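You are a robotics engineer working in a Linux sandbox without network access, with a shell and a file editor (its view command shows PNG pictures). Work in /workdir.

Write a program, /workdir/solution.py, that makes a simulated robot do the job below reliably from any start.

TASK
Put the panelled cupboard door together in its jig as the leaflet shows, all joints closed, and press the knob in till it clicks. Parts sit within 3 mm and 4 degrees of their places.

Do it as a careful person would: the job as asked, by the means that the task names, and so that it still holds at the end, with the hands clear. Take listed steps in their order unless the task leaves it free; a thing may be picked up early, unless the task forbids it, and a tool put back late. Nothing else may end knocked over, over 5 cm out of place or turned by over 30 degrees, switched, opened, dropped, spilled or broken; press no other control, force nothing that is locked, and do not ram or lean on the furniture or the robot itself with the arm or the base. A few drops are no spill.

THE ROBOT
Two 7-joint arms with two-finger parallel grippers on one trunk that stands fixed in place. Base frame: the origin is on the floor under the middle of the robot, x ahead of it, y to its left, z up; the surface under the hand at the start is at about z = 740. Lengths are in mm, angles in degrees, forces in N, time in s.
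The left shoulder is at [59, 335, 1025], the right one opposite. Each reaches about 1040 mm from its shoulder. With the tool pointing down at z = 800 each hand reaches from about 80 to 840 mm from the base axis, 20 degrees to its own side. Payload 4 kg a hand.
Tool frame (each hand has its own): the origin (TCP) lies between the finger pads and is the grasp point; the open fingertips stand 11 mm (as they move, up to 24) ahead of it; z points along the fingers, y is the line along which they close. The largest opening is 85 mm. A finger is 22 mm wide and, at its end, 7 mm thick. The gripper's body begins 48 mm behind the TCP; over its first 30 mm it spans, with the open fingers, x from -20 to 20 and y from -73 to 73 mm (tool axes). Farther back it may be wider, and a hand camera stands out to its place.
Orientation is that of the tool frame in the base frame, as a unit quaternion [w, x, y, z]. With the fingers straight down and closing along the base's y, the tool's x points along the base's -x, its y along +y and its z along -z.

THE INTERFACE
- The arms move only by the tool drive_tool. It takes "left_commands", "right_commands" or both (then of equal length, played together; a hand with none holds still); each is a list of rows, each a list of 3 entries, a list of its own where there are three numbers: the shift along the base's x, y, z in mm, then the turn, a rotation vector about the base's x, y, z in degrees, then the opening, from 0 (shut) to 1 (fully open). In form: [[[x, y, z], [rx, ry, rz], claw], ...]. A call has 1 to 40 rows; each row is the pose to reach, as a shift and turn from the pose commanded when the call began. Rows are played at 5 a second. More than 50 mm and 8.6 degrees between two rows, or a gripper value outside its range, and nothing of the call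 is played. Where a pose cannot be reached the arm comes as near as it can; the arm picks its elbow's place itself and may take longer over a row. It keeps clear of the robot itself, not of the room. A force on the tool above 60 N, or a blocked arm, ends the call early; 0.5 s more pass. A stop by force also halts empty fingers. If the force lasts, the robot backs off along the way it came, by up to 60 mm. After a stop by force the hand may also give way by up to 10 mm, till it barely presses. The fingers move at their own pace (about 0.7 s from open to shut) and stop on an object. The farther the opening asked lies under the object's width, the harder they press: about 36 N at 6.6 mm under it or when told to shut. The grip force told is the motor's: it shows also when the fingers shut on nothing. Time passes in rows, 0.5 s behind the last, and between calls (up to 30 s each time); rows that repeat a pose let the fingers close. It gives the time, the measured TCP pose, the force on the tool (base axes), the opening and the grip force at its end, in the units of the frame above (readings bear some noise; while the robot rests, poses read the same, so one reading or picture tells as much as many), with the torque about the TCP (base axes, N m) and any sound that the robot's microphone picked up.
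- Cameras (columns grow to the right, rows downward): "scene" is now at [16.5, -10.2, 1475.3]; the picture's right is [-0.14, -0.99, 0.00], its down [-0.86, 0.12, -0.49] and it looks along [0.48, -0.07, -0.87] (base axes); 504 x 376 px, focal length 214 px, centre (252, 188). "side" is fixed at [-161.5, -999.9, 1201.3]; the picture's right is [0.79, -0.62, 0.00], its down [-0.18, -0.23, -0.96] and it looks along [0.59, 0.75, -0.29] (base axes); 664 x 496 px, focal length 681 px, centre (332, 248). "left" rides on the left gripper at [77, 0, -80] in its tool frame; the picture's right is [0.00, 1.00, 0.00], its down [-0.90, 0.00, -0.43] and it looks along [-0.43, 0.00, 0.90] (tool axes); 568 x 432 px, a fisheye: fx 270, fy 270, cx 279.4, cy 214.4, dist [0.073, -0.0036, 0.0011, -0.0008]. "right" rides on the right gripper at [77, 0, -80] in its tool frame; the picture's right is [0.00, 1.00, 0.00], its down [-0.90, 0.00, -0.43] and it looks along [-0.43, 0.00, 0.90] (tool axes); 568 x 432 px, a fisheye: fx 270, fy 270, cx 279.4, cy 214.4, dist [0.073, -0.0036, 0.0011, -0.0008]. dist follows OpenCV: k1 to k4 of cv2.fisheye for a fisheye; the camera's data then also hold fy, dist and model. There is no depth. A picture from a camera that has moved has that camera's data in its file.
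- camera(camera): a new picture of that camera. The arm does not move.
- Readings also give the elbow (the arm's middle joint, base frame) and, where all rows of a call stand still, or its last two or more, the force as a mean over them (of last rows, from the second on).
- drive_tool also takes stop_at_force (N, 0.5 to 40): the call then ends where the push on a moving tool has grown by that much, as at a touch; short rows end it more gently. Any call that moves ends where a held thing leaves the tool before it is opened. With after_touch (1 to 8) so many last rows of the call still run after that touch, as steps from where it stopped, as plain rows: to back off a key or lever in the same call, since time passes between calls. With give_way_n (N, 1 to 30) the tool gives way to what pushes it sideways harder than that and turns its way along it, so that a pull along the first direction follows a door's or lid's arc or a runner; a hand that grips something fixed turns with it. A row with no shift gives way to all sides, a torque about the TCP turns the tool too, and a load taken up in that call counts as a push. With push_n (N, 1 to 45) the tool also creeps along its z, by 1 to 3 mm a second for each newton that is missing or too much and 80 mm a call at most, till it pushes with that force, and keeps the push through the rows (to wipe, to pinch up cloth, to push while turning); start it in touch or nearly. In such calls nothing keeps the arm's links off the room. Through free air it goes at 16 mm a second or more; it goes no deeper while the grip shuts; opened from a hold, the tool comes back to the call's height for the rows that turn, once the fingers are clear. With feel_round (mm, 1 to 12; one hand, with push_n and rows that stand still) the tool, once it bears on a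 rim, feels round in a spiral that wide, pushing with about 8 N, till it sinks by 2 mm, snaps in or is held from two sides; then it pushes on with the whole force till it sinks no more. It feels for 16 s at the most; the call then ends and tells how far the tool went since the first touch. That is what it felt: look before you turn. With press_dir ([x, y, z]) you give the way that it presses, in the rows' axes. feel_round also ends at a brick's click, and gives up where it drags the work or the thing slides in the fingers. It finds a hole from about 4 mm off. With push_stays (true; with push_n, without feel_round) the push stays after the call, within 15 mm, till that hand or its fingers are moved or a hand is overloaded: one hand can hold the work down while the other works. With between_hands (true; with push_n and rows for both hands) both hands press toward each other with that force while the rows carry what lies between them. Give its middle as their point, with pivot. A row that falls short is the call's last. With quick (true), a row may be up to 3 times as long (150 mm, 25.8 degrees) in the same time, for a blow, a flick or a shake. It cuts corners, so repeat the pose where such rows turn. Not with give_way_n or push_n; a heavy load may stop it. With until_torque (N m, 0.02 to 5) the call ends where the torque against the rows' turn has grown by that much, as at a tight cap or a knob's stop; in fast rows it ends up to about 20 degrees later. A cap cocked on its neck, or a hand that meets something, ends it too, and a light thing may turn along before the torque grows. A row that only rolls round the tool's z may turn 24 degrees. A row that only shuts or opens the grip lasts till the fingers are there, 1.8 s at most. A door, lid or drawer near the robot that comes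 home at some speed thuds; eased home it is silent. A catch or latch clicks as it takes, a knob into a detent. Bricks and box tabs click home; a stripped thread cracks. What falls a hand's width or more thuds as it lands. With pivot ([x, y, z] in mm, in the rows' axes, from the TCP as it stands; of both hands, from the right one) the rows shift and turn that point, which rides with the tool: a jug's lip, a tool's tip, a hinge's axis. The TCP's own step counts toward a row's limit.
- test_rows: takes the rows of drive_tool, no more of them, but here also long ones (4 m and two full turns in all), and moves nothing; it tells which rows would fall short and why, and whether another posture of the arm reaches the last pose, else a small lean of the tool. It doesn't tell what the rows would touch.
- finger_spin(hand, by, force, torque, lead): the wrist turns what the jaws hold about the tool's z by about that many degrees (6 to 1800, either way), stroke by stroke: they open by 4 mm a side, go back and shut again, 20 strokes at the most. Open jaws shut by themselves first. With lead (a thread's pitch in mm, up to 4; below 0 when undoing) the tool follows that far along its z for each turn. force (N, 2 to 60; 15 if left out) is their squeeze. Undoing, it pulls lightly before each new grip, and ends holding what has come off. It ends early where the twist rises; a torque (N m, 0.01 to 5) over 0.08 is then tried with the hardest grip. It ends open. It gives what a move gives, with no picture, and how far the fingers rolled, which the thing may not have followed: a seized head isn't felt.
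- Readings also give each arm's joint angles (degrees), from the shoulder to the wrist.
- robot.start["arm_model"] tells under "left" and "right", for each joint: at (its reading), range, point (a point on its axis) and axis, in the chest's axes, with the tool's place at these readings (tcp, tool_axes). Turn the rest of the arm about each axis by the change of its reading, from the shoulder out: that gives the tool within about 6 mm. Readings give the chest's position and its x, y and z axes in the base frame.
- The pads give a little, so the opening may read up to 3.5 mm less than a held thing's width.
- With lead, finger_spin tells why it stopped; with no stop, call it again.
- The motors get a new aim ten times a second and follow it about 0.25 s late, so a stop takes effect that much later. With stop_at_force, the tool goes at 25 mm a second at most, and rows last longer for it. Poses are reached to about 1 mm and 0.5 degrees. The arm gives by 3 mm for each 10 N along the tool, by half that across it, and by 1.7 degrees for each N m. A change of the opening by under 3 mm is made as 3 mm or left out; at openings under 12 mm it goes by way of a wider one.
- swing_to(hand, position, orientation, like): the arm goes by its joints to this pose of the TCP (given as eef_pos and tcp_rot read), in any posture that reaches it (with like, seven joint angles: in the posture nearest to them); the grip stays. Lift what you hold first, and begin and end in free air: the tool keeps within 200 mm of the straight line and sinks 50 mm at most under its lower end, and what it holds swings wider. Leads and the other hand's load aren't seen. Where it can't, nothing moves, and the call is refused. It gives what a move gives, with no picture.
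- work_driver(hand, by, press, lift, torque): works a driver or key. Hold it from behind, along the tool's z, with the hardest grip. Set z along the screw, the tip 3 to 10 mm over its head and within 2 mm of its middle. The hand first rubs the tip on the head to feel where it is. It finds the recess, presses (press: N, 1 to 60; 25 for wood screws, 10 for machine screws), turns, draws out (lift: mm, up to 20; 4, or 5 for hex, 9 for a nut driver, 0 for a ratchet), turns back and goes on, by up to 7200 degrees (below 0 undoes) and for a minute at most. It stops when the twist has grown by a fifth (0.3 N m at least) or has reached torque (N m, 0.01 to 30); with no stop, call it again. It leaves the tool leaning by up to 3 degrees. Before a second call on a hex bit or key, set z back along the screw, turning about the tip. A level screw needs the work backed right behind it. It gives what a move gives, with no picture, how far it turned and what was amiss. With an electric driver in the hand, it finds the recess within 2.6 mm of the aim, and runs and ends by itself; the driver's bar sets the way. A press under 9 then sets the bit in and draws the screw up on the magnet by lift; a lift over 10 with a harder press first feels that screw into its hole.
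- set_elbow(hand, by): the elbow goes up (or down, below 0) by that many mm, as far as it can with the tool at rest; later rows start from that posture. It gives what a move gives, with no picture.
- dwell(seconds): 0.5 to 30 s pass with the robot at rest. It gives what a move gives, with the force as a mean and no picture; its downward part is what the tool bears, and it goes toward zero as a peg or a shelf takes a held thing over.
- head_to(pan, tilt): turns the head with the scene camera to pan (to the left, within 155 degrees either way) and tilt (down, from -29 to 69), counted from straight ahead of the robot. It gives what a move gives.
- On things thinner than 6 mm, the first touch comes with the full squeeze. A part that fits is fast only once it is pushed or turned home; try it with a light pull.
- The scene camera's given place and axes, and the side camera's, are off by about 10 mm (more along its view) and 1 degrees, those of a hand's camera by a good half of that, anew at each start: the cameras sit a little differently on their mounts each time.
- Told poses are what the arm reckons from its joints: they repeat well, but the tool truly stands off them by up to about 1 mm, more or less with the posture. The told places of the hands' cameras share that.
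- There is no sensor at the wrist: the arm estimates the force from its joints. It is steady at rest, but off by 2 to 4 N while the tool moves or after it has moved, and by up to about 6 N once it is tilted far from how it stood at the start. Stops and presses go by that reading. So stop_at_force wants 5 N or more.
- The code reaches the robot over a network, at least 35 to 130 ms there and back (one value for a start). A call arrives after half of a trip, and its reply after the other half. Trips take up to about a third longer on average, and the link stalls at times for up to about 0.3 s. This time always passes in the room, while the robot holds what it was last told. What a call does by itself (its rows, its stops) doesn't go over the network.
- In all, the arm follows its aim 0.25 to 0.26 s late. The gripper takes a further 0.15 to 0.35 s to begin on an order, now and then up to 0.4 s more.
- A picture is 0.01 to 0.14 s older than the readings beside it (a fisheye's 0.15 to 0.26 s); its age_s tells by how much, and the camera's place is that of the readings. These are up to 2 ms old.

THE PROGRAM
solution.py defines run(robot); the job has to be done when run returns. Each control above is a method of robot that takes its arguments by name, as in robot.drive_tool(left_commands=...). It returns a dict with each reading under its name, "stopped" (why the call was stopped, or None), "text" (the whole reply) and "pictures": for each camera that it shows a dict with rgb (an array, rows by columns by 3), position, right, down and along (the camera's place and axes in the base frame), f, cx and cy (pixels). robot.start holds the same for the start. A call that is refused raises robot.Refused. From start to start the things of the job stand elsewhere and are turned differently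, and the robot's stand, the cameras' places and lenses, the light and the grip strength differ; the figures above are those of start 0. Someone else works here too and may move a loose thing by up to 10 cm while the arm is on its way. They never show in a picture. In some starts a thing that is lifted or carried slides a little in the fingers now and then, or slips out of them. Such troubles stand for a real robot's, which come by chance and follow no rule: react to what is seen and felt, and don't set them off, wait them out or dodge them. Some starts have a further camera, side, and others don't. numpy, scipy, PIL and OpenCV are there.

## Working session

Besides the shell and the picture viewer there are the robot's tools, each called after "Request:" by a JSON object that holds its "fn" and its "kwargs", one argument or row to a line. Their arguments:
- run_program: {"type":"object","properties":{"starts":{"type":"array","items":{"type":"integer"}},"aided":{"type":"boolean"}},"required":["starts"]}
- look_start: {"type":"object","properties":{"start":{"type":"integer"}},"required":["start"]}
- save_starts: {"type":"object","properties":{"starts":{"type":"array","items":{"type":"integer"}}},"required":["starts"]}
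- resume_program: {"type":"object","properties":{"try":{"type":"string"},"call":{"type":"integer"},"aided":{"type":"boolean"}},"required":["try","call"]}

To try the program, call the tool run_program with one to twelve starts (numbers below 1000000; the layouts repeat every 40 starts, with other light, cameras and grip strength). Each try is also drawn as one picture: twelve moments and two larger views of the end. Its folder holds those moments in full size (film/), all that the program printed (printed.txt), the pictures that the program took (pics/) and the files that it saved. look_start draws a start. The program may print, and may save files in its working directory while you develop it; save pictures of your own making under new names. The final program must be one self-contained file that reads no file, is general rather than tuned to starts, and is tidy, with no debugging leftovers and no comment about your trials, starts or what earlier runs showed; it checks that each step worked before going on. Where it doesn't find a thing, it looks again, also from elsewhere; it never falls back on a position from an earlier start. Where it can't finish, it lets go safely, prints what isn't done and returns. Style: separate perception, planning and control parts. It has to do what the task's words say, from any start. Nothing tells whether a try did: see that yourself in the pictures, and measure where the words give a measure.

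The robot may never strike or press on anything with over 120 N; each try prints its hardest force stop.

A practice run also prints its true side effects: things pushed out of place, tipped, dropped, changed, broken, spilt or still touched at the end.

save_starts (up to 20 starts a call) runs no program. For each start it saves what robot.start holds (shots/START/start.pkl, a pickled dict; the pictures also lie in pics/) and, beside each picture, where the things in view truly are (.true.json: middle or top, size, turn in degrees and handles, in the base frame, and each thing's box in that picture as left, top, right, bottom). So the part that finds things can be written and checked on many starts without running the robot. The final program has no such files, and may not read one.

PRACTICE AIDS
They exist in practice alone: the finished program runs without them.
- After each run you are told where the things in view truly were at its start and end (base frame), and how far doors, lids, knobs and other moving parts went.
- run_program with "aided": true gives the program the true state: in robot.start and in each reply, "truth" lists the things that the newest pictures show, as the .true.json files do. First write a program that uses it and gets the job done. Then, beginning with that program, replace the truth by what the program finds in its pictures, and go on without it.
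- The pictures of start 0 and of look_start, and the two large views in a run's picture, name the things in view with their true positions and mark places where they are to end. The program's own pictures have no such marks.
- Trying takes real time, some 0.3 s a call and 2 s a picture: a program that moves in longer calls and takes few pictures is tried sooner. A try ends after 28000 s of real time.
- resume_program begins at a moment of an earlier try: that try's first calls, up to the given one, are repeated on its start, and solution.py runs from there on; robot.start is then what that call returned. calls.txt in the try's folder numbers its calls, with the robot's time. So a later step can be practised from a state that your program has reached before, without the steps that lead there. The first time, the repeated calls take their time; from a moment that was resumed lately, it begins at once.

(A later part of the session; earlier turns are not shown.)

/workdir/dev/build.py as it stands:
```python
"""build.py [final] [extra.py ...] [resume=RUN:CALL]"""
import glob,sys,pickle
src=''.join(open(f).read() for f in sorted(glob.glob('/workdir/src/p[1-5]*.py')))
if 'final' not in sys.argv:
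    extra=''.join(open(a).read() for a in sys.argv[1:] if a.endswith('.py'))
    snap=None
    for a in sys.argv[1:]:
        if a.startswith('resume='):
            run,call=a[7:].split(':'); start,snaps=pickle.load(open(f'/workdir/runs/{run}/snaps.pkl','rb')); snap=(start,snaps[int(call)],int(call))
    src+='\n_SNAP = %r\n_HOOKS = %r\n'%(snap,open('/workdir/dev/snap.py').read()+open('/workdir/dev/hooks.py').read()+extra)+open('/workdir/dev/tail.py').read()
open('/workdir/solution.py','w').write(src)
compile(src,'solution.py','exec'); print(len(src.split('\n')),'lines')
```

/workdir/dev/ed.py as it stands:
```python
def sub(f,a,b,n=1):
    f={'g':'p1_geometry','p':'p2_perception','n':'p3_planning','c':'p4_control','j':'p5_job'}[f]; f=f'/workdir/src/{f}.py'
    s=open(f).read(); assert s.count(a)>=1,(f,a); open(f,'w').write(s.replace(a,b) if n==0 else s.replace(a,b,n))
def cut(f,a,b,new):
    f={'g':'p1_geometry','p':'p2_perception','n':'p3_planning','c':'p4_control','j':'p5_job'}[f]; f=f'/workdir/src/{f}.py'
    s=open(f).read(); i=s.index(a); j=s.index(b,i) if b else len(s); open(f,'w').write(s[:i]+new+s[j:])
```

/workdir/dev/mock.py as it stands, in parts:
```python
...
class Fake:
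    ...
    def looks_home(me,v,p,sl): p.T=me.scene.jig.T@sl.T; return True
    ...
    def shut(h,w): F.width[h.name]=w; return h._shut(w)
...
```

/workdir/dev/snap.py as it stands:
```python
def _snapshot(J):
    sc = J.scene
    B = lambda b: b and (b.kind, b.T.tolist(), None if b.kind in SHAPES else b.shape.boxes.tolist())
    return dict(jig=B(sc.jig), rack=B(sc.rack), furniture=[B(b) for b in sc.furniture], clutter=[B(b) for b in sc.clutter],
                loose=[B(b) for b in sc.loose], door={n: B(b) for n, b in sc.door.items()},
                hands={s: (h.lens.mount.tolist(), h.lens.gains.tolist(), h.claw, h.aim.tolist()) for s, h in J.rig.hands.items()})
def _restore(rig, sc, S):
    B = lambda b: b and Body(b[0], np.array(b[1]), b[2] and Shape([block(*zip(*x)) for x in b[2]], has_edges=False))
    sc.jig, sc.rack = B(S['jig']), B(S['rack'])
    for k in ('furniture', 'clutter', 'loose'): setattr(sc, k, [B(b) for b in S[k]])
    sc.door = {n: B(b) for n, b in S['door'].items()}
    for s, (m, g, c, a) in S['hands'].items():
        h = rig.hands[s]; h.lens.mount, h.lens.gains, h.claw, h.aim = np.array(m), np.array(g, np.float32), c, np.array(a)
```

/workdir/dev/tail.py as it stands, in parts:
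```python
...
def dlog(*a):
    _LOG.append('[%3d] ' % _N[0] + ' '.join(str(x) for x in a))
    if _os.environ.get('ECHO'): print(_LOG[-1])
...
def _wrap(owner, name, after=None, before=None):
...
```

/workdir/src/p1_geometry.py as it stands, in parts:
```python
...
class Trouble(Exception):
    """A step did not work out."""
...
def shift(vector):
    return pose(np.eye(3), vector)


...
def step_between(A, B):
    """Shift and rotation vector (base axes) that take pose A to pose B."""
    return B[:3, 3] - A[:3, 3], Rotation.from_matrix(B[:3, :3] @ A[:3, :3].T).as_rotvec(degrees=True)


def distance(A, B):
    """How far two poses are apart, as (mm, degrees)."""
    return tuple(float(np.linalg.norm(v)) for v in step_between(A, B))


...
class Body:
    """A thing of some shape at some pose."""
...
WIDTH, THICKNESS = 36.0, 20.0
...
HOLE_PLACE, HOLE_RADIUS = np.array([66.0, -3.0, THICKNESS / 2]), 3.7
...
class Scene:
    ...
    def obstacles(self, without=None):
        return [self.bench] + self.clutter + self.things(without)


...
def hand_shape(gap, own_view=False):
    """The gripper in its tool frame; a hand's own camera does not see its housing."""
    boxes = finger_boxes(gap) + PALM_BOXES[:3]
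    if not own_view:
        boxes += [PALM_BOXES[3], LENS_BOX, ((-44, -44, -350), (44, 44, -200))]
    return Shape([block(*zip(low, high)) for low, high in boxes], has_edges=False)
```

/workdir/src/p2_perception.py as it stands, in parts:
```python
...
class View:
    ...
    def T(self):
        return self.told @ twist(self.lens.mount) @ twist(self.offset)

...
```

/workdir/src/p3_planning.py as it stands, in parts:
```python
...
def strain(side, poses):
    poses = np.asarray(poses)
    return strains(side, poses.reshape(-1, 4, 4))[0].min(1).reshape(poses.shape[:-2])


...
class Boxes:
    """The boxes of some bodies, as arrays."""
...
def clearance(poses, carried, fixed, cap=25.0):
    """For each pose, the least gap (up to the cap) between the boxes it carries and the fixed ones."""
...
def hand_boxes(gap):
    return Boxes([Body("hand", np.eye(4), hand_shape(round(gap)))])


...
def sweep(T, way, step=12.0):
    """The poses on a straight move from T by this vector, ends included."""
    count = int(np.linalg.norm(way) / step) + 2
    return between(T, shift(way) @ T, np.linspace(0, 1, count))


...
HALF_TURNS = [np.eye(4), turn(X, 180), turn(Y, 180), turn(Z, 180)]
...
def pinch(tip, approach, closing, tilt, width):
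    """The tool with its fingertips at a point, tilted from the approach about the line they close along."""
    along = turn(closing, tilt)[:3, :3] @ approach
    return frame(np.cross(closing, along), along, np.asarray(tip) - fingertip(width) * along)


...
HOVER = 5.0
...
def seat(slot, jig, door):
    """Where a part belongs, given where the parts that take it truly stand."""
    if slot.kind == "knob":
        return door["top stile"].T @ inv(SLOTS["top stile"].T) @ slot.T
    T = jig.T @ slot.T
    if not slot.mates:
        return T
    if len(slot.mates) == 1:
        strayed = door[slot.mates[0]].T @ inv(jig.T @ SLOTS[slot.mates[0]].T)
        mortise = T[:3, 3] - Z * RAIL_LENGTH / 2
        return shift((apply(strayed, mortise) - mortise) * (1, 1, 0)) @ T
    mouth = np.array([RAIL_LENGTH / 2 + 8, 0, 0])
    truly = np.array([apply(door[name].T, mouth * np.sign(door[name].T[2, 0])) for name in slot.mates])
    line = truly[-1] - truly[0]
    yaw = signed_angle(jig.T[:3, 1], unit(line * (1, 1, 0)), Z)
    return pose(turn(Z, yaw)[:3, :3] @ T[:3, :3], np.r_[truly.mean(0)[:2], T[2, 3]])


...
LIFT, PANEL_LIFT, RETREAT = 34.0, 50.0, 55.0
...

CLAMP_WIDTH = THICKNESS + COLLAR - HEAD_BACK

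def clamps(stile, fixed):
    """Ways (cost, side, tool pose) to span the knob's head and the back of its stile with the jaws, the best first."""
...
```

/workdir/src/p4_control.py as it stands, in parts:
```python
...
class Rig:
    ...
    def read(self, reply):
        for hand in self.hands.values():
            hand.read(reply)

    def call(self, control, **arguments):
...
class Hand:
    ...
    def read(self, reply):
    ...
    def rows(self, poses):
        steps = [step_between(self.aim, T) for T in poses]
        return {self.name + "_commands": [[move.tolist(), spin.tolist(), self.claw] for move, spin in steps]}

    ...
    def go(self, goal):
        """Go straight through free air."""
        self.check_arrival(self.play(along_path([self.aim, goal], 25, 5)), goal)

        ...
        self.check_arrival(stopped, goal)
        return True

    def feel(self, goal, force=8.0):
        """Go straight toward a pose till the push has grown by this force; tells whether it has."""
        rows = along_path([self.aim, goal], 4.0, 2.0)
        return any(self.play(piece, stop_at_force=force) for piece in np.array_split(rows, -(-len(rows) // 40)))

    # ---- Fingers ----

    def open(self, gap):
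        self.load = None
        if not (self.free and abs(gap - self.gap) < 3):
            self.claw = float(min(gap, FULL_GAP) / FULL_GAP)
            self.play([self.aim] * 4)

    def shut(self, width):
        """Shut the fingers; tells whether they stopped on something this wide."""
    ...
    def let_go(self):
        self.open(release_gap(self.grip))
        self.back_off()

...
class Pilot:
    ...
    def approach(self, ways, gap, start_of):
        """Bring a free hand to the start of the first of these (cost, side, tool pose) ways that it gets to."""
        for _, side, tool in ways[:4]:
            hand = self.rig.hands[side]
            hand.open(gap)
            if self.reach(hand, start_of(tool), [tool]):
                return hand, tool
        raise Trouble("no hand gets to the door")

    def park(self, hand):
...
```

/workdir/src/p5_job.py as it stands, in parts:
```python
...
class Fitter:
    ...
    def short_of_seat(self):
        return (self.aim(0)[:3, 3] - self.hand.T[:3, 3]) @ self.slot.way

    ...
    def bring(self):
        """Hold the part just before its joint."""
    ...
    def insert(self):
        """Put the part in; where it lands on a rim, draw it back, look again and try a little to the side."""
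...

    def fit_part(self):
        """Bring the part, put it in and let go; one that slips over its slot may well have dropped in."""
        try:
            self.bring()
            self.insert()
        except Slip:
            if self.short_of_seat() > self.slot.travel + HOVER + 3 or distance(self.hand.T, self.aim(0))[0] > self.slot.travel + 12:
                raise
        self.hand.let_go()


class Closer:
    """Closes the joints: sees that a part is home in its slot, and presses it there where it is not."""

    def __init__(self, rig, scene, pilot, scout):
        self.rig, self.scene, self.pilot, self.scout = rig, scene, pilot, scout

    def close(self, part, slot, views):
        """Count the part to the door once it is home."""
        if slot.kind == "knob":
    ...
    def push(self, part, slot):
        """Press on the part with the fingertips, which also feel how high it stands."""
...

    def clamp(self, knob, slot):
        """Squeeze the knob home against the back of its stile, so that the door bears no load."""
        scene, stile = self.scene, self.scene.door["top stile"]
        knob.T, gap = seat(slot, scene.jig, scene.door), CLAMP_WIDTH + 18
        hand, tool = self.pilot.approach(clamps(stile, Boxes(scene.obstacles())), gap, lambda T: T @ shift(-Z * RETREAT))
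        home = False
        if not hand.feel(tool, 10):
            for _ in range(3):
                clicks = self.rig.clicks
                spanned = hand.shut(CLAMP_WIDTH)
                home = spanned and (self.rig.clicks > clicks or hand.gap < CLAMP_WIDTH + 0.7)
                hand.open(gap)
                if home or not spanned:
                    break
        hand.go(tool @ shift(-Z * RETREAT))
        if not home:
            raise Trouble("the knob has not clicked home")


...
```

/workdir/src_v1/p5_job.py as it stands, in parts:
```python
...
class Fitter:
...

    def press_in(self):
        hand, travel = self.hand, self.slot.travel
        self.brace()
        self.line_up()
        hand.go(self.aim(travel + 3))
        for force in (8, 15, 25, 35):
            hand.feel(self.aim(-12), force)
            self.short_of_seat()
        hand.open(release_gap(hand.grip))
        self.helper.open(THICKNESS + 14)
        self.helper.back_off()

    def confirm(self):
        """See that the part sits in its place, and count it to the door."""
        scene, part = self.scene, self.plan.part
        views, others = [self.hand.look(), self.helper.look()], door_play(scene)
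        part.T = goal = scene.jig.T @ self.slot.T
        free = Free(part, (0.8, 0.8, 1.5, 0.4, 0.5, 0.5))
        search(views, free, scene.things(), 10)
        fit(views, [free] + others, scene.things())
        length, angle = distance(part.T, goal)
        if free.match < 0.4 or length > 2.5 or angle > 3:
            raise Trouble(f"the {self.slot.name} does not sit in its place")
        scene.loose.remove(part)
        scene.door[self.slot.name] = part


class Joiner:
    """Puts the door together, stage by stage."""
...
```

```bash
cd /workdir && python - <<'E'
import sys; sys.path.insert(0,'dev')
from ed import *
sub('n','''CLAMP_WIDTH = ''','''def braces(stile, side, presser, fixed):
    """Ways (cost, side, tool pose) to hold the top stile while the other hand, at this pose, presses the knob."""
    other, opened = Boxes([Body("hand", presser, hand_shape(40))]), hand_boxes(THICKNESS + 14)
    found = []
    for place, tilt, flip in itertools.product(range(-135, 136, 15), range(-60, 61, 15), (HALF_TURNS[0], HALF_TURNS[3])):
        tool = stile.T @ pinch((place, 6, 0), Y, Z, tilt, THICKNESS) @ flip
        coming = sweep(tool, -tool[:3, 2] * RETREAT, 28)
        cost = strain(side, coming).max() + abs(place - HOLE_PLACE[0]) / 40 + (tilt / 50) ** 2
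        if np.isfinite(cost) and clearance(coming, opened, other).min() > 10 and clearance(coming, opened, fixed).min() > 3:
            found.append((cost, side, tool))
    return sorted(found, key=lambda way: way[0])


CLAMP_WIDTH = ''')
sub('c','''    # ---- Fingers ----
''','''    def press_till_click(self, way, most=28.0):
        """Push on step by step, while the other hand holds its place against it, till a click or this force."""
        holder, clicks = self.other, self.rig.clicks
        stand, start, force, aim = holder.T, self.T, self.force, holder.aim
        for _ in range(24):
            strayed = step_between(start, self.T)[0]
            goal = shift(1.5 * way - 0.7 * (strayed - way * (strayed @ way))) @ self.aim
            stopped = self.with_other(goal, shift(np.clip(step_between(holder.T, stand)[0], -3, 3)) @ holder.aim)
            if stopped or self.rig.clicks > clicks or (force - self.force) @ way > most or self.gap < 2:
                break
        self.with_other(self.T, aim)

    def with_other(self, goal, others_goal):
        """Make a short step with both hands at once."""
        stopped = self.rig.call("drive_tool", **self.rows([goal] * 3), **self.other.rows([others_goal] * 3))["stopped"]
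        self.aim, self.other.aim = (self.T, self.other.T) if stopped else (goal, others_goal)
        return stopped

    # ---- Fingers ----
''')
sub('c','''        raise Trouble("no hand gets to the door")
''','''        raise Trouble("no hand gets to the door")
''')
cut('j','    def fit_part','class Closer','''    def press_in(self):
        """Press the knob home, with the other hand holding its stile."""
        helper, stile, gap = self.helper, self.scene.door["top stile"], THICKNESS + 14
        ways = braces(stile, helper.side, self.hand.T, Boxes(self.scene.obstacles(stile)))
        try:
            _, tool = self.pilot.approach(ways, gap, lambda T: T @ shift(-Z * RETREAT))
        except Trouble:
            self.hand.feel(self.aim(-4), 6)
            return
        if not helper.feel(tool, 10) and helper.shut(THICKNESS):
            self.hand.press_till_click(self.slot.way)
        helper.open(gap)
        helper.go(tool @ shift(-Z * RETREAT))

    def fit_part(self):
        """Bring the part, put it in and let go; one that slips over its slot may well have dropped in."""
        try:
            self.bring()
            self.insert()
            if self.slot.kind == "knob":
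                self.press_in()
        except Slip:
            if distance(self.hand.T, self.aim(self.short_of_seat()))[0] > 6 or self.short_of_seat() > self.slot.travel + HOVER + 3:
                raise
        self.hand.let_go()


''')
sub('j','''        if slot.kind == "knob":
            self.clamp(part, slot)
        elif not (views and self.scout.looks_home(views, part, slot)):
            self.push(part, slot)
''','''        if slot.kind == "knob":
            part.T = seat(slot, self.scene.jig, self.scene.door)
            if not self.rig.clicks or not (views and self.scout.looks_home(views, part, slot)):
                self.clamp()
        elif not (views and self.scout.looks_home(views, part, slot)):
            self.push(part, slot)
''')
sub('j',"    def clamp(self, knob, slot):","    def clamp(self):")
sub('j','''        scene, stile = self.scene, self.scene.door["top stile"]
        knob.T, gap = seat(slot, scene.jig, scene.door), CLAMP_WIDTH + 18
        hand, tool = self.pilot.approach(clamps(stile, Boxes(scene.obstacles())), gap, lambda T: T @ shift(-Z * RETREAT))
''','''        ways, gap = clamps(self.scene.door["top stile"], Boxes(self.scene.obstacles())), CLAMP_WIDTH + 18
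        hand, tool = self.pilot.approach(ways, gap, lambda T: T @ shift(-Z * RETREAT))
''')
open('dev/hooks.py','a').write("_wrap(Hand,'with_other',after=lambda r,s,h,*a: dlog('  press',h.T[:3,3],h.force,h.other.T[:3,3],h.other.force))\n")
m=open('dev/mock.py').read()
open('dev/mock.py','w').write(m)
E
python dev/build.py resume=016_start40:478
```

```text
2570 lines
```

Request:
{"fn": "resume_program", "kwargs": {
  "try": "016_start40",
  "call": 478
}}

```text
start 40: the program ran to its end; ended at 908 s after 69 calls; force stops 0; side effects: none; picture: runs/019_start40/film.png
truly, at the start (base frame, mm): plain oak stile middle [618.0, 327.0, 750.0], turned -4.0 degrees; drilled oak stile middle [503.0, 204.0, 750.0], turned -16.0 degrees; oak end rail middle [449.0, -24.0, 750.0], turned -102.0 degrees; oak end rail middle [471.0, -351.0, 750.0], turned 112.0 degrees; oak double grooved rail middle [466.0, -152.0, 750.0], turned -149.0 degrees; raised ash panel middle [613.0, -315.0, 808.0], turned -90.0 degrees; raised ash panel middle [683.0, -315.0, 808.0], turned -90.0 degrees; turned walnut knob middle [373.0, -135.0, 751.0], turned -102.0 degrees; yellow duster middle [573.0, -497.0, 765.0], its own corners [[450.0, -554.0, 761.0], [402.0, -488.0, 761.0], [698.0, -437.0, 774.0], [745.0, -509.0, 761.0]], 37% lying open; polished walnut board middle [573.0, -497.0, 750.0], turned -90.0 degrees
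truly, at the end (base frame, mm): plain oak stile middle [618.0, -40.0, 770.0], turned -90.0 degrees; drilled oak stile middle [618.0, -40.0, 916.0], turned 90.0 degrees; oak end rail middle [617.0, 91.0, 843.0], turned -90.0 degrees; oak end rail middle [618.0, -173.0, 843.0], turned 90.0 degrees; oak double grooved rail middle [618.0, -41.0, 843.0], turned -89.0 degrees; raised ash panel middle [618.0, -107.0, 842.0], turned -90.0 degrees; raised ash panel middle [618.0, 25.0, 842.0], turned 90.0 degrees; turned walnut knob middle [598.0, 26.0, 919.0], turned -90.0 degrees; yellow duster middle [573.0, -497.0, 765.0], its own corners [[450.0, -554.0, 761.0], [402.0, -488.0, 761.0], [698.0, -437.0, 774.0], [745.0, -509.0, 761.0]], 37% lying open; polished walnut board middle [573.0, -497.0, 750.0], turned -90.0 degrees
The door is together and its knob is in.
```

```bash
cd /workdir && cut -c1-170 runs/019_start40/log.txt | grep -v "stock\|post" | tail -22; python dev/build.py; (python dev/mock.py "range(0,20)" > /tmp/mA.txt 2>&1 &); timeout 560 python dev/mock.py "range(20,40)" > /tmp/mB.txt 2>&1; cat /tmp/mA.txt /tmp/mB.txt | cut -c1-260
```

```text
[ 25]   load 2 moved(tool) [-1.33  0.5   2.81] [-1.26 -1.08  1.42] match 0.84 69 err [0.28 0.44 0.21] cam [0.6, 0.4] rest [0.93, 0.86, 0.89, 0.95, 0.96, 0.22, 0.62, 0.91]
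[ 29]   load 2 moved(tool) [ 0.02  0.07 -0.3 ] [-0.25  0.06  0.51] match 0.77 68 err [0.29 0.4  0.2 ] cam [0.5, 0.4] rest [0.94, 0.91, 0.97, 0.91, 0.93, 0.24, 0.57, 0.92]
[ 31]   feel right (7,) False went [13.5  0.4  0.6] left [ 0.02  0.17 -0.31] F [-0.4  2.2  1.5]
[ 34]   load 2 moved(tool) [0.12 0.05 0.14] [-0.37 -0.1   0.09] match 0.50 56 err [0.49 0.51 0.22] cam [0.5, 0.5] rest [0.94, 0.88, 0.95, 0.92, 0.93, 0.54, 0.51, 0.96]
[ 34]   short 1.79
[ 43]   feel left (10,) False went [ -0.5 -27.1 -47.9] left [ 0.74 -0.11  0.19] F [-2.3 -0.8  1.8]
[ 44]   shut left 20.0 19.9 [-2.5 -0.8  1.4]
[ 45]   press [574.6  22.  929.3] [1.4 1.2 2.7] [618.6  93.2 930.1] [-2.2 -0.8  1.5]
[ 46]   press [575.6  22.2 929.5] [-2.2  1.7  2.5] [619.6  93.2 930.3] [-0.1 -1.4  1.3]
[ 47]   press [575.7  22.4 929.4] [-4.8  2.8  2.8] [619.3  93.5 930.4] [ 1.3 -1.6  1.3]
[ 48]   press [576.9  22.3 929.2] [-4.6  3.3  0.7] [620.1  93.4 930.4] [ 2.1 -1.4  1.8]
[ 49]   press [576.6  22.6 929.3] [-6.7  3.   1. ] [619.5  93.7 930.5] [ 4.3 -1.7  1.5]
[ 50]   press [576.8  22.7 929.3] [-9.   2.6  2. ] [619.3  94.2 930.6] [ 6.5 -2.2  1.6]
[ 51]   press [577.1  22.3 929.2] [-10.2   3.4   2.3] [619.5  94.  930.6] [ 7.5 -1.5  1.8]
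[ 52]   press [577.5  22.3 929.2] [-11.7   1.9   3.2] [619.9  93.9 930.5] [ 8.9 -0.4  2.9]
[ 53]   press [577.6  22.3 929.1] [-13.5   2.4   2.6] [619.8  93.9 930.5] [10.9 -0.7  2.5]
[ 54]   SOUND snap
[ 54]   press [578.6  22.  929.3] [-16.6   1.2   3.4] [619.8  93.9 930.5] [12.4  0.1  2.2]
[ 55]   press [577.8  21.7 929.6] [-0.7  2.8  2.4] [619.4  93.6 930.4] [-0.4 -1.   0.5]
[ 62]   looks_home True [-1.02 -0.13 -0.1   0.    0.06  0.02] 0.95 105
[ 62] CLOSED knob
[ 69] cpu 3 clock [908.1] pics 9
2570 lines
0 clock 476 swings 70 cpu 18 lays ['knob'] hand 2 noway 4 nopost 0 costs ['2.5', '0.0', '0.2', '0.8', '0.0', '0.1', '2.2', '0.0'] [] 
Looking again, since no knob can be taken.
Looking again, since no knob can be taken.
Looking again, since no knob can be taken.
Looking again, since no knob can be taken.
Looking again, since no knob can be taken.
1 clock 385 swings 58 cpu 20 lays [] hand 2 noway 3 nopost 0 costs ['2.5', '0.0', '0.1', '0.9', '0.0', '0.1', '2.6'] ['TROUBLE no knob can be taken ', 'TROUBLE no knob can be taken ', 'TROUBLE no knob can be taken '] FAIL no knob can be taken
Looking again, since no hand gets to the panel.
Looking again, since no hand gets to the panel.
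Looking again, since no hand gets to the panel.
Looking again, since no hand gets to the panel.
Looking again, since no hand gets to the panel.
2 clock 229 swings 34 cpu 392 lays ['end rail'] hand 1 noway 73 nopost 0 costs ['2.4', '0.1', '0.2', '2.2', '0.0', '0.0', '0.0', '0.0', '0.0', '0.0'] ['TROUBLE no hand gets to the panel ', 'TROUBLE no hand gets to the panel ', 'TROUBLE no hand gets to the pane
3 clock 459 swings 65 cpu 25 lays ['knob'] hand 2 noway 4 nopost 0 costs ['2.0', '0.1', '0.6', '1.1', '0.0', '0.0', '2.6', '0.1'] [] 
4 clock 488 swings 72 cpu 24 lays ['knob'] hand 2 noway 5 nopost 0 costs ['2.5', '0.0', '0.1', '0.3', '0.8', '8.7', '2.9', '0.0'] [] 
Looking again, since no knob can be taken.
Looking again, since no knob can be taken.
Looking again, since no knob can be taken.
Looking again, since no knob can be taken.
Looking again, since no knob can be taken.
5 clock 344 swings 48 cpu 16 lays [] hand 2 noway 3 nopost 0 costs ['2.0', '0.0', '0.5', '0.6', '0.0', '0.1', '2.5'] ['TROUBLE no knob can be taken ', 'TROUBLE no knob can be taken ', 'TROUBLE no knob can be taken '] FAIL no knob can be taken
6 clock 497 swings 70 cpu 29 lays ['end rail', 'knob'] hand 2 noway 5 nopost 0 costs ['2.4', '0.0', '0.0', '0.0', '0.1', '0.3', '2.4', '0.0'] [] 
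20 clock 480 swings 70 cpu 25 lays ['knob'] hand 2 noway 6 nopost 0 costs ['2.4', '0.0', '0.2', '0.4', '0.0', '0.1', '2.5', '0.0'] [] 
21 clock 498 swings 74 cpu 21 lays ['knob'] hand 2 noway 7 nopost 0 costs ['2.4', '0.0', '0.0', '0.3', '0.1', '0.8', '2.8', '0.0'] [] 
22 clock 464 swings 66 cpu 18 lays ['knob'] hand 2 noway 3 nopost 0 costs ['2.0', '0.0', '0.2', '0.3', '0.2', '1.4', '2.5', '0.0'] [] 
23 clock 493 swings 71 cpu 18 lays ['end rail', 'knob'] hand 2 noway 5 nopost 0 costs ['2.5', '0.0', '0.5', '0.4', '0.0', '0.0', '2.2', '0.0'] [] 
Looking again, since no hand gets to the panel.
Looking again, since no hand gets to the panel.
Looking again, since no hand gets to the panel.
Looking again, since no hand gets to the panel.
Looking again, since no hand gets to the panel.
24 clock 231 swings 37 cpu 387 lays [] hand 1 noway 74 nopost 0 costs ['2.5', '0.1', '0.5', '1.7', '0.0', '0.0', '0.0', '0.0', '0.0', '0.0'] ['TROUBLE no hand gets to the panel ', 'TROUBLE no hand gets to the panel ', 'TROUBLE no hand gets to the panel '] FAIL
25 clock 466 swings 64 cpu 32 lays ['drilled stile', 'knob'] hand 2 noway 3 nopost 0 costs ['2.5', '0.1', '0.2', '1.0', '1.0', '2.4', '2.2', '0.0'] [] 
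26 clock 450 swings 64 cpu 13 lays ['knob'] hand 2 noway 3 nopost 0 costs ['2.4', '0.0', '0.1', '0.3', '1.0', '2.4', '2.6', '0.0'] [] 
27 clock 508 swings 74 cpu 28 lays ['end rail', 'knob'] hand 2 noway 4 nopost 0 costs ['1.9', '0.0', '0.0', '0.2', '0.1', '0.2', '2.4', '0.0'] [] 
```

```bash
cd /workdir && pgrep -fa mock.py; wc -l src/*.py dev/*.py; cat /tmp/mA.txt | tail -30; ls runs | tail
```

```text
   348 src/p1_geometry.py
   569 src/p2_perception.py
   765 src/p3_planning.py
   285 src/p4_control.py
   529 src/p5_job.py
    32 dev/base.py
    12 dev/build.py
    76 dev/dbg.py
    80 dev/dims.py
     6 dev/ed.py
    38 dev/geo.py
    26 dev/hooks.py
    13 dev/maps.py
    66 dev/mock.py
    14 dev/mont.py
    28 dev/replay.py
    13 dev/snap.py
    24 dev/survey0.py
    70 dev/tail.py
  2994 total
0 clock 476 swings 70 cpu 18 lays ['knob'] hand 2 noway 4 nopost 0 costs ['2.5', '0.0', '0.2', '0.8', '0.0', '0.1', '2.2', '0.0'] [] 
Looking again, since no knob can be taken.
Looking again, since no knob can be taken.
Looking again, since no knob can be taken.
Looking again, since no knob can be taken.
Looking again, since no knob can be taken.
1 clock 385 swings 58 cpu 20 lays [] hand 2 noway 3 nopost 0 costs ['2.5', '0.0', '0.1', '0.9', '0.0', '0.1', '2.6'] ['TROUBLE no knob can be taken ', 'TROUBLE no knob can be taken ', 'TROUBLE no knob can be taken '] FAIL no knob can be taken
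Looking again, since no hand gets to the panel.
Looking again, since no hand gets to the panel.
Looking again, since no hand gets to the panel.
Looking again, since no hand gets to the panel.
Looking again, since no hand gets to the panel.
2 clock 229 swings 34 cpu 392 lays ['end rail'] hand 1 noway 73 nopost 0 costs ['2.4', '0.1', '0.2', '2.2', '0.0', '0.0', '0.0', '0.0', '0.0', '0.0'] ['TROUBLE no hand gets to the panel ', 'TROUBLE no hand gets to the panel ', 'TROUBLE no hand gets to the panel '] FAIL no hand gets to the panel
3 clock 459 swings 65 cpu 25 lays ['knob'] hand 2 noway 4 nopost 0 costs ['2.0', '0.1', '0.6', '1.1', '0.0', '0.0', '2.6', '0.1'] [] 
4 clock 488 swings 72 cpu 24 lays ['knob'] hand 2 noway 5 nopost 0 costs ['2.5', '0.0', '0.1', '0.3', '0.8', '8.7', '2.9', '0.0'] [] 
Looking again, since no knob can be taken.
Looking again, since no knob can be taken.
Looking again, since no knob can be taken.
Looking again, since no knob can be taken.
Looking again, since no knob can be taken.
5 clock 344 swings 48 cpu 16 lays [] hand 2 noway 3 nopost 0 costs ['2.0', '0.0', '0.5', '0.6', '0.0', '0.1', '2.5'] ['TROUBLE no knob can be taken ', 'TROUBLE no knob can be taken ', 'TROUBLE no knob can be taken '] FAIL no knob can be taken
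6 clock 497 swings 70 cpu 29 lays ['end rail', 'knob'] hand 2 noway 5 nopost 0 costs ['2.4', '0.0', '0.0', '0.0', '0.1', '0.3', '2.4', '0.0'] [] 
7 clock 500 swings 71 cpu 30 lays ['end rail', 'knob'] hand 2 noway 7 nopost 0 costs ['2.0', '0.0', '0.0', '0.0', '0.0', '0.1', '2.4', '0.0'] [] 
012_start12
012_start13
012_start40
013_start12
014_start12
015_start12
016_start40
017_start40
018_start40
019_start40
```

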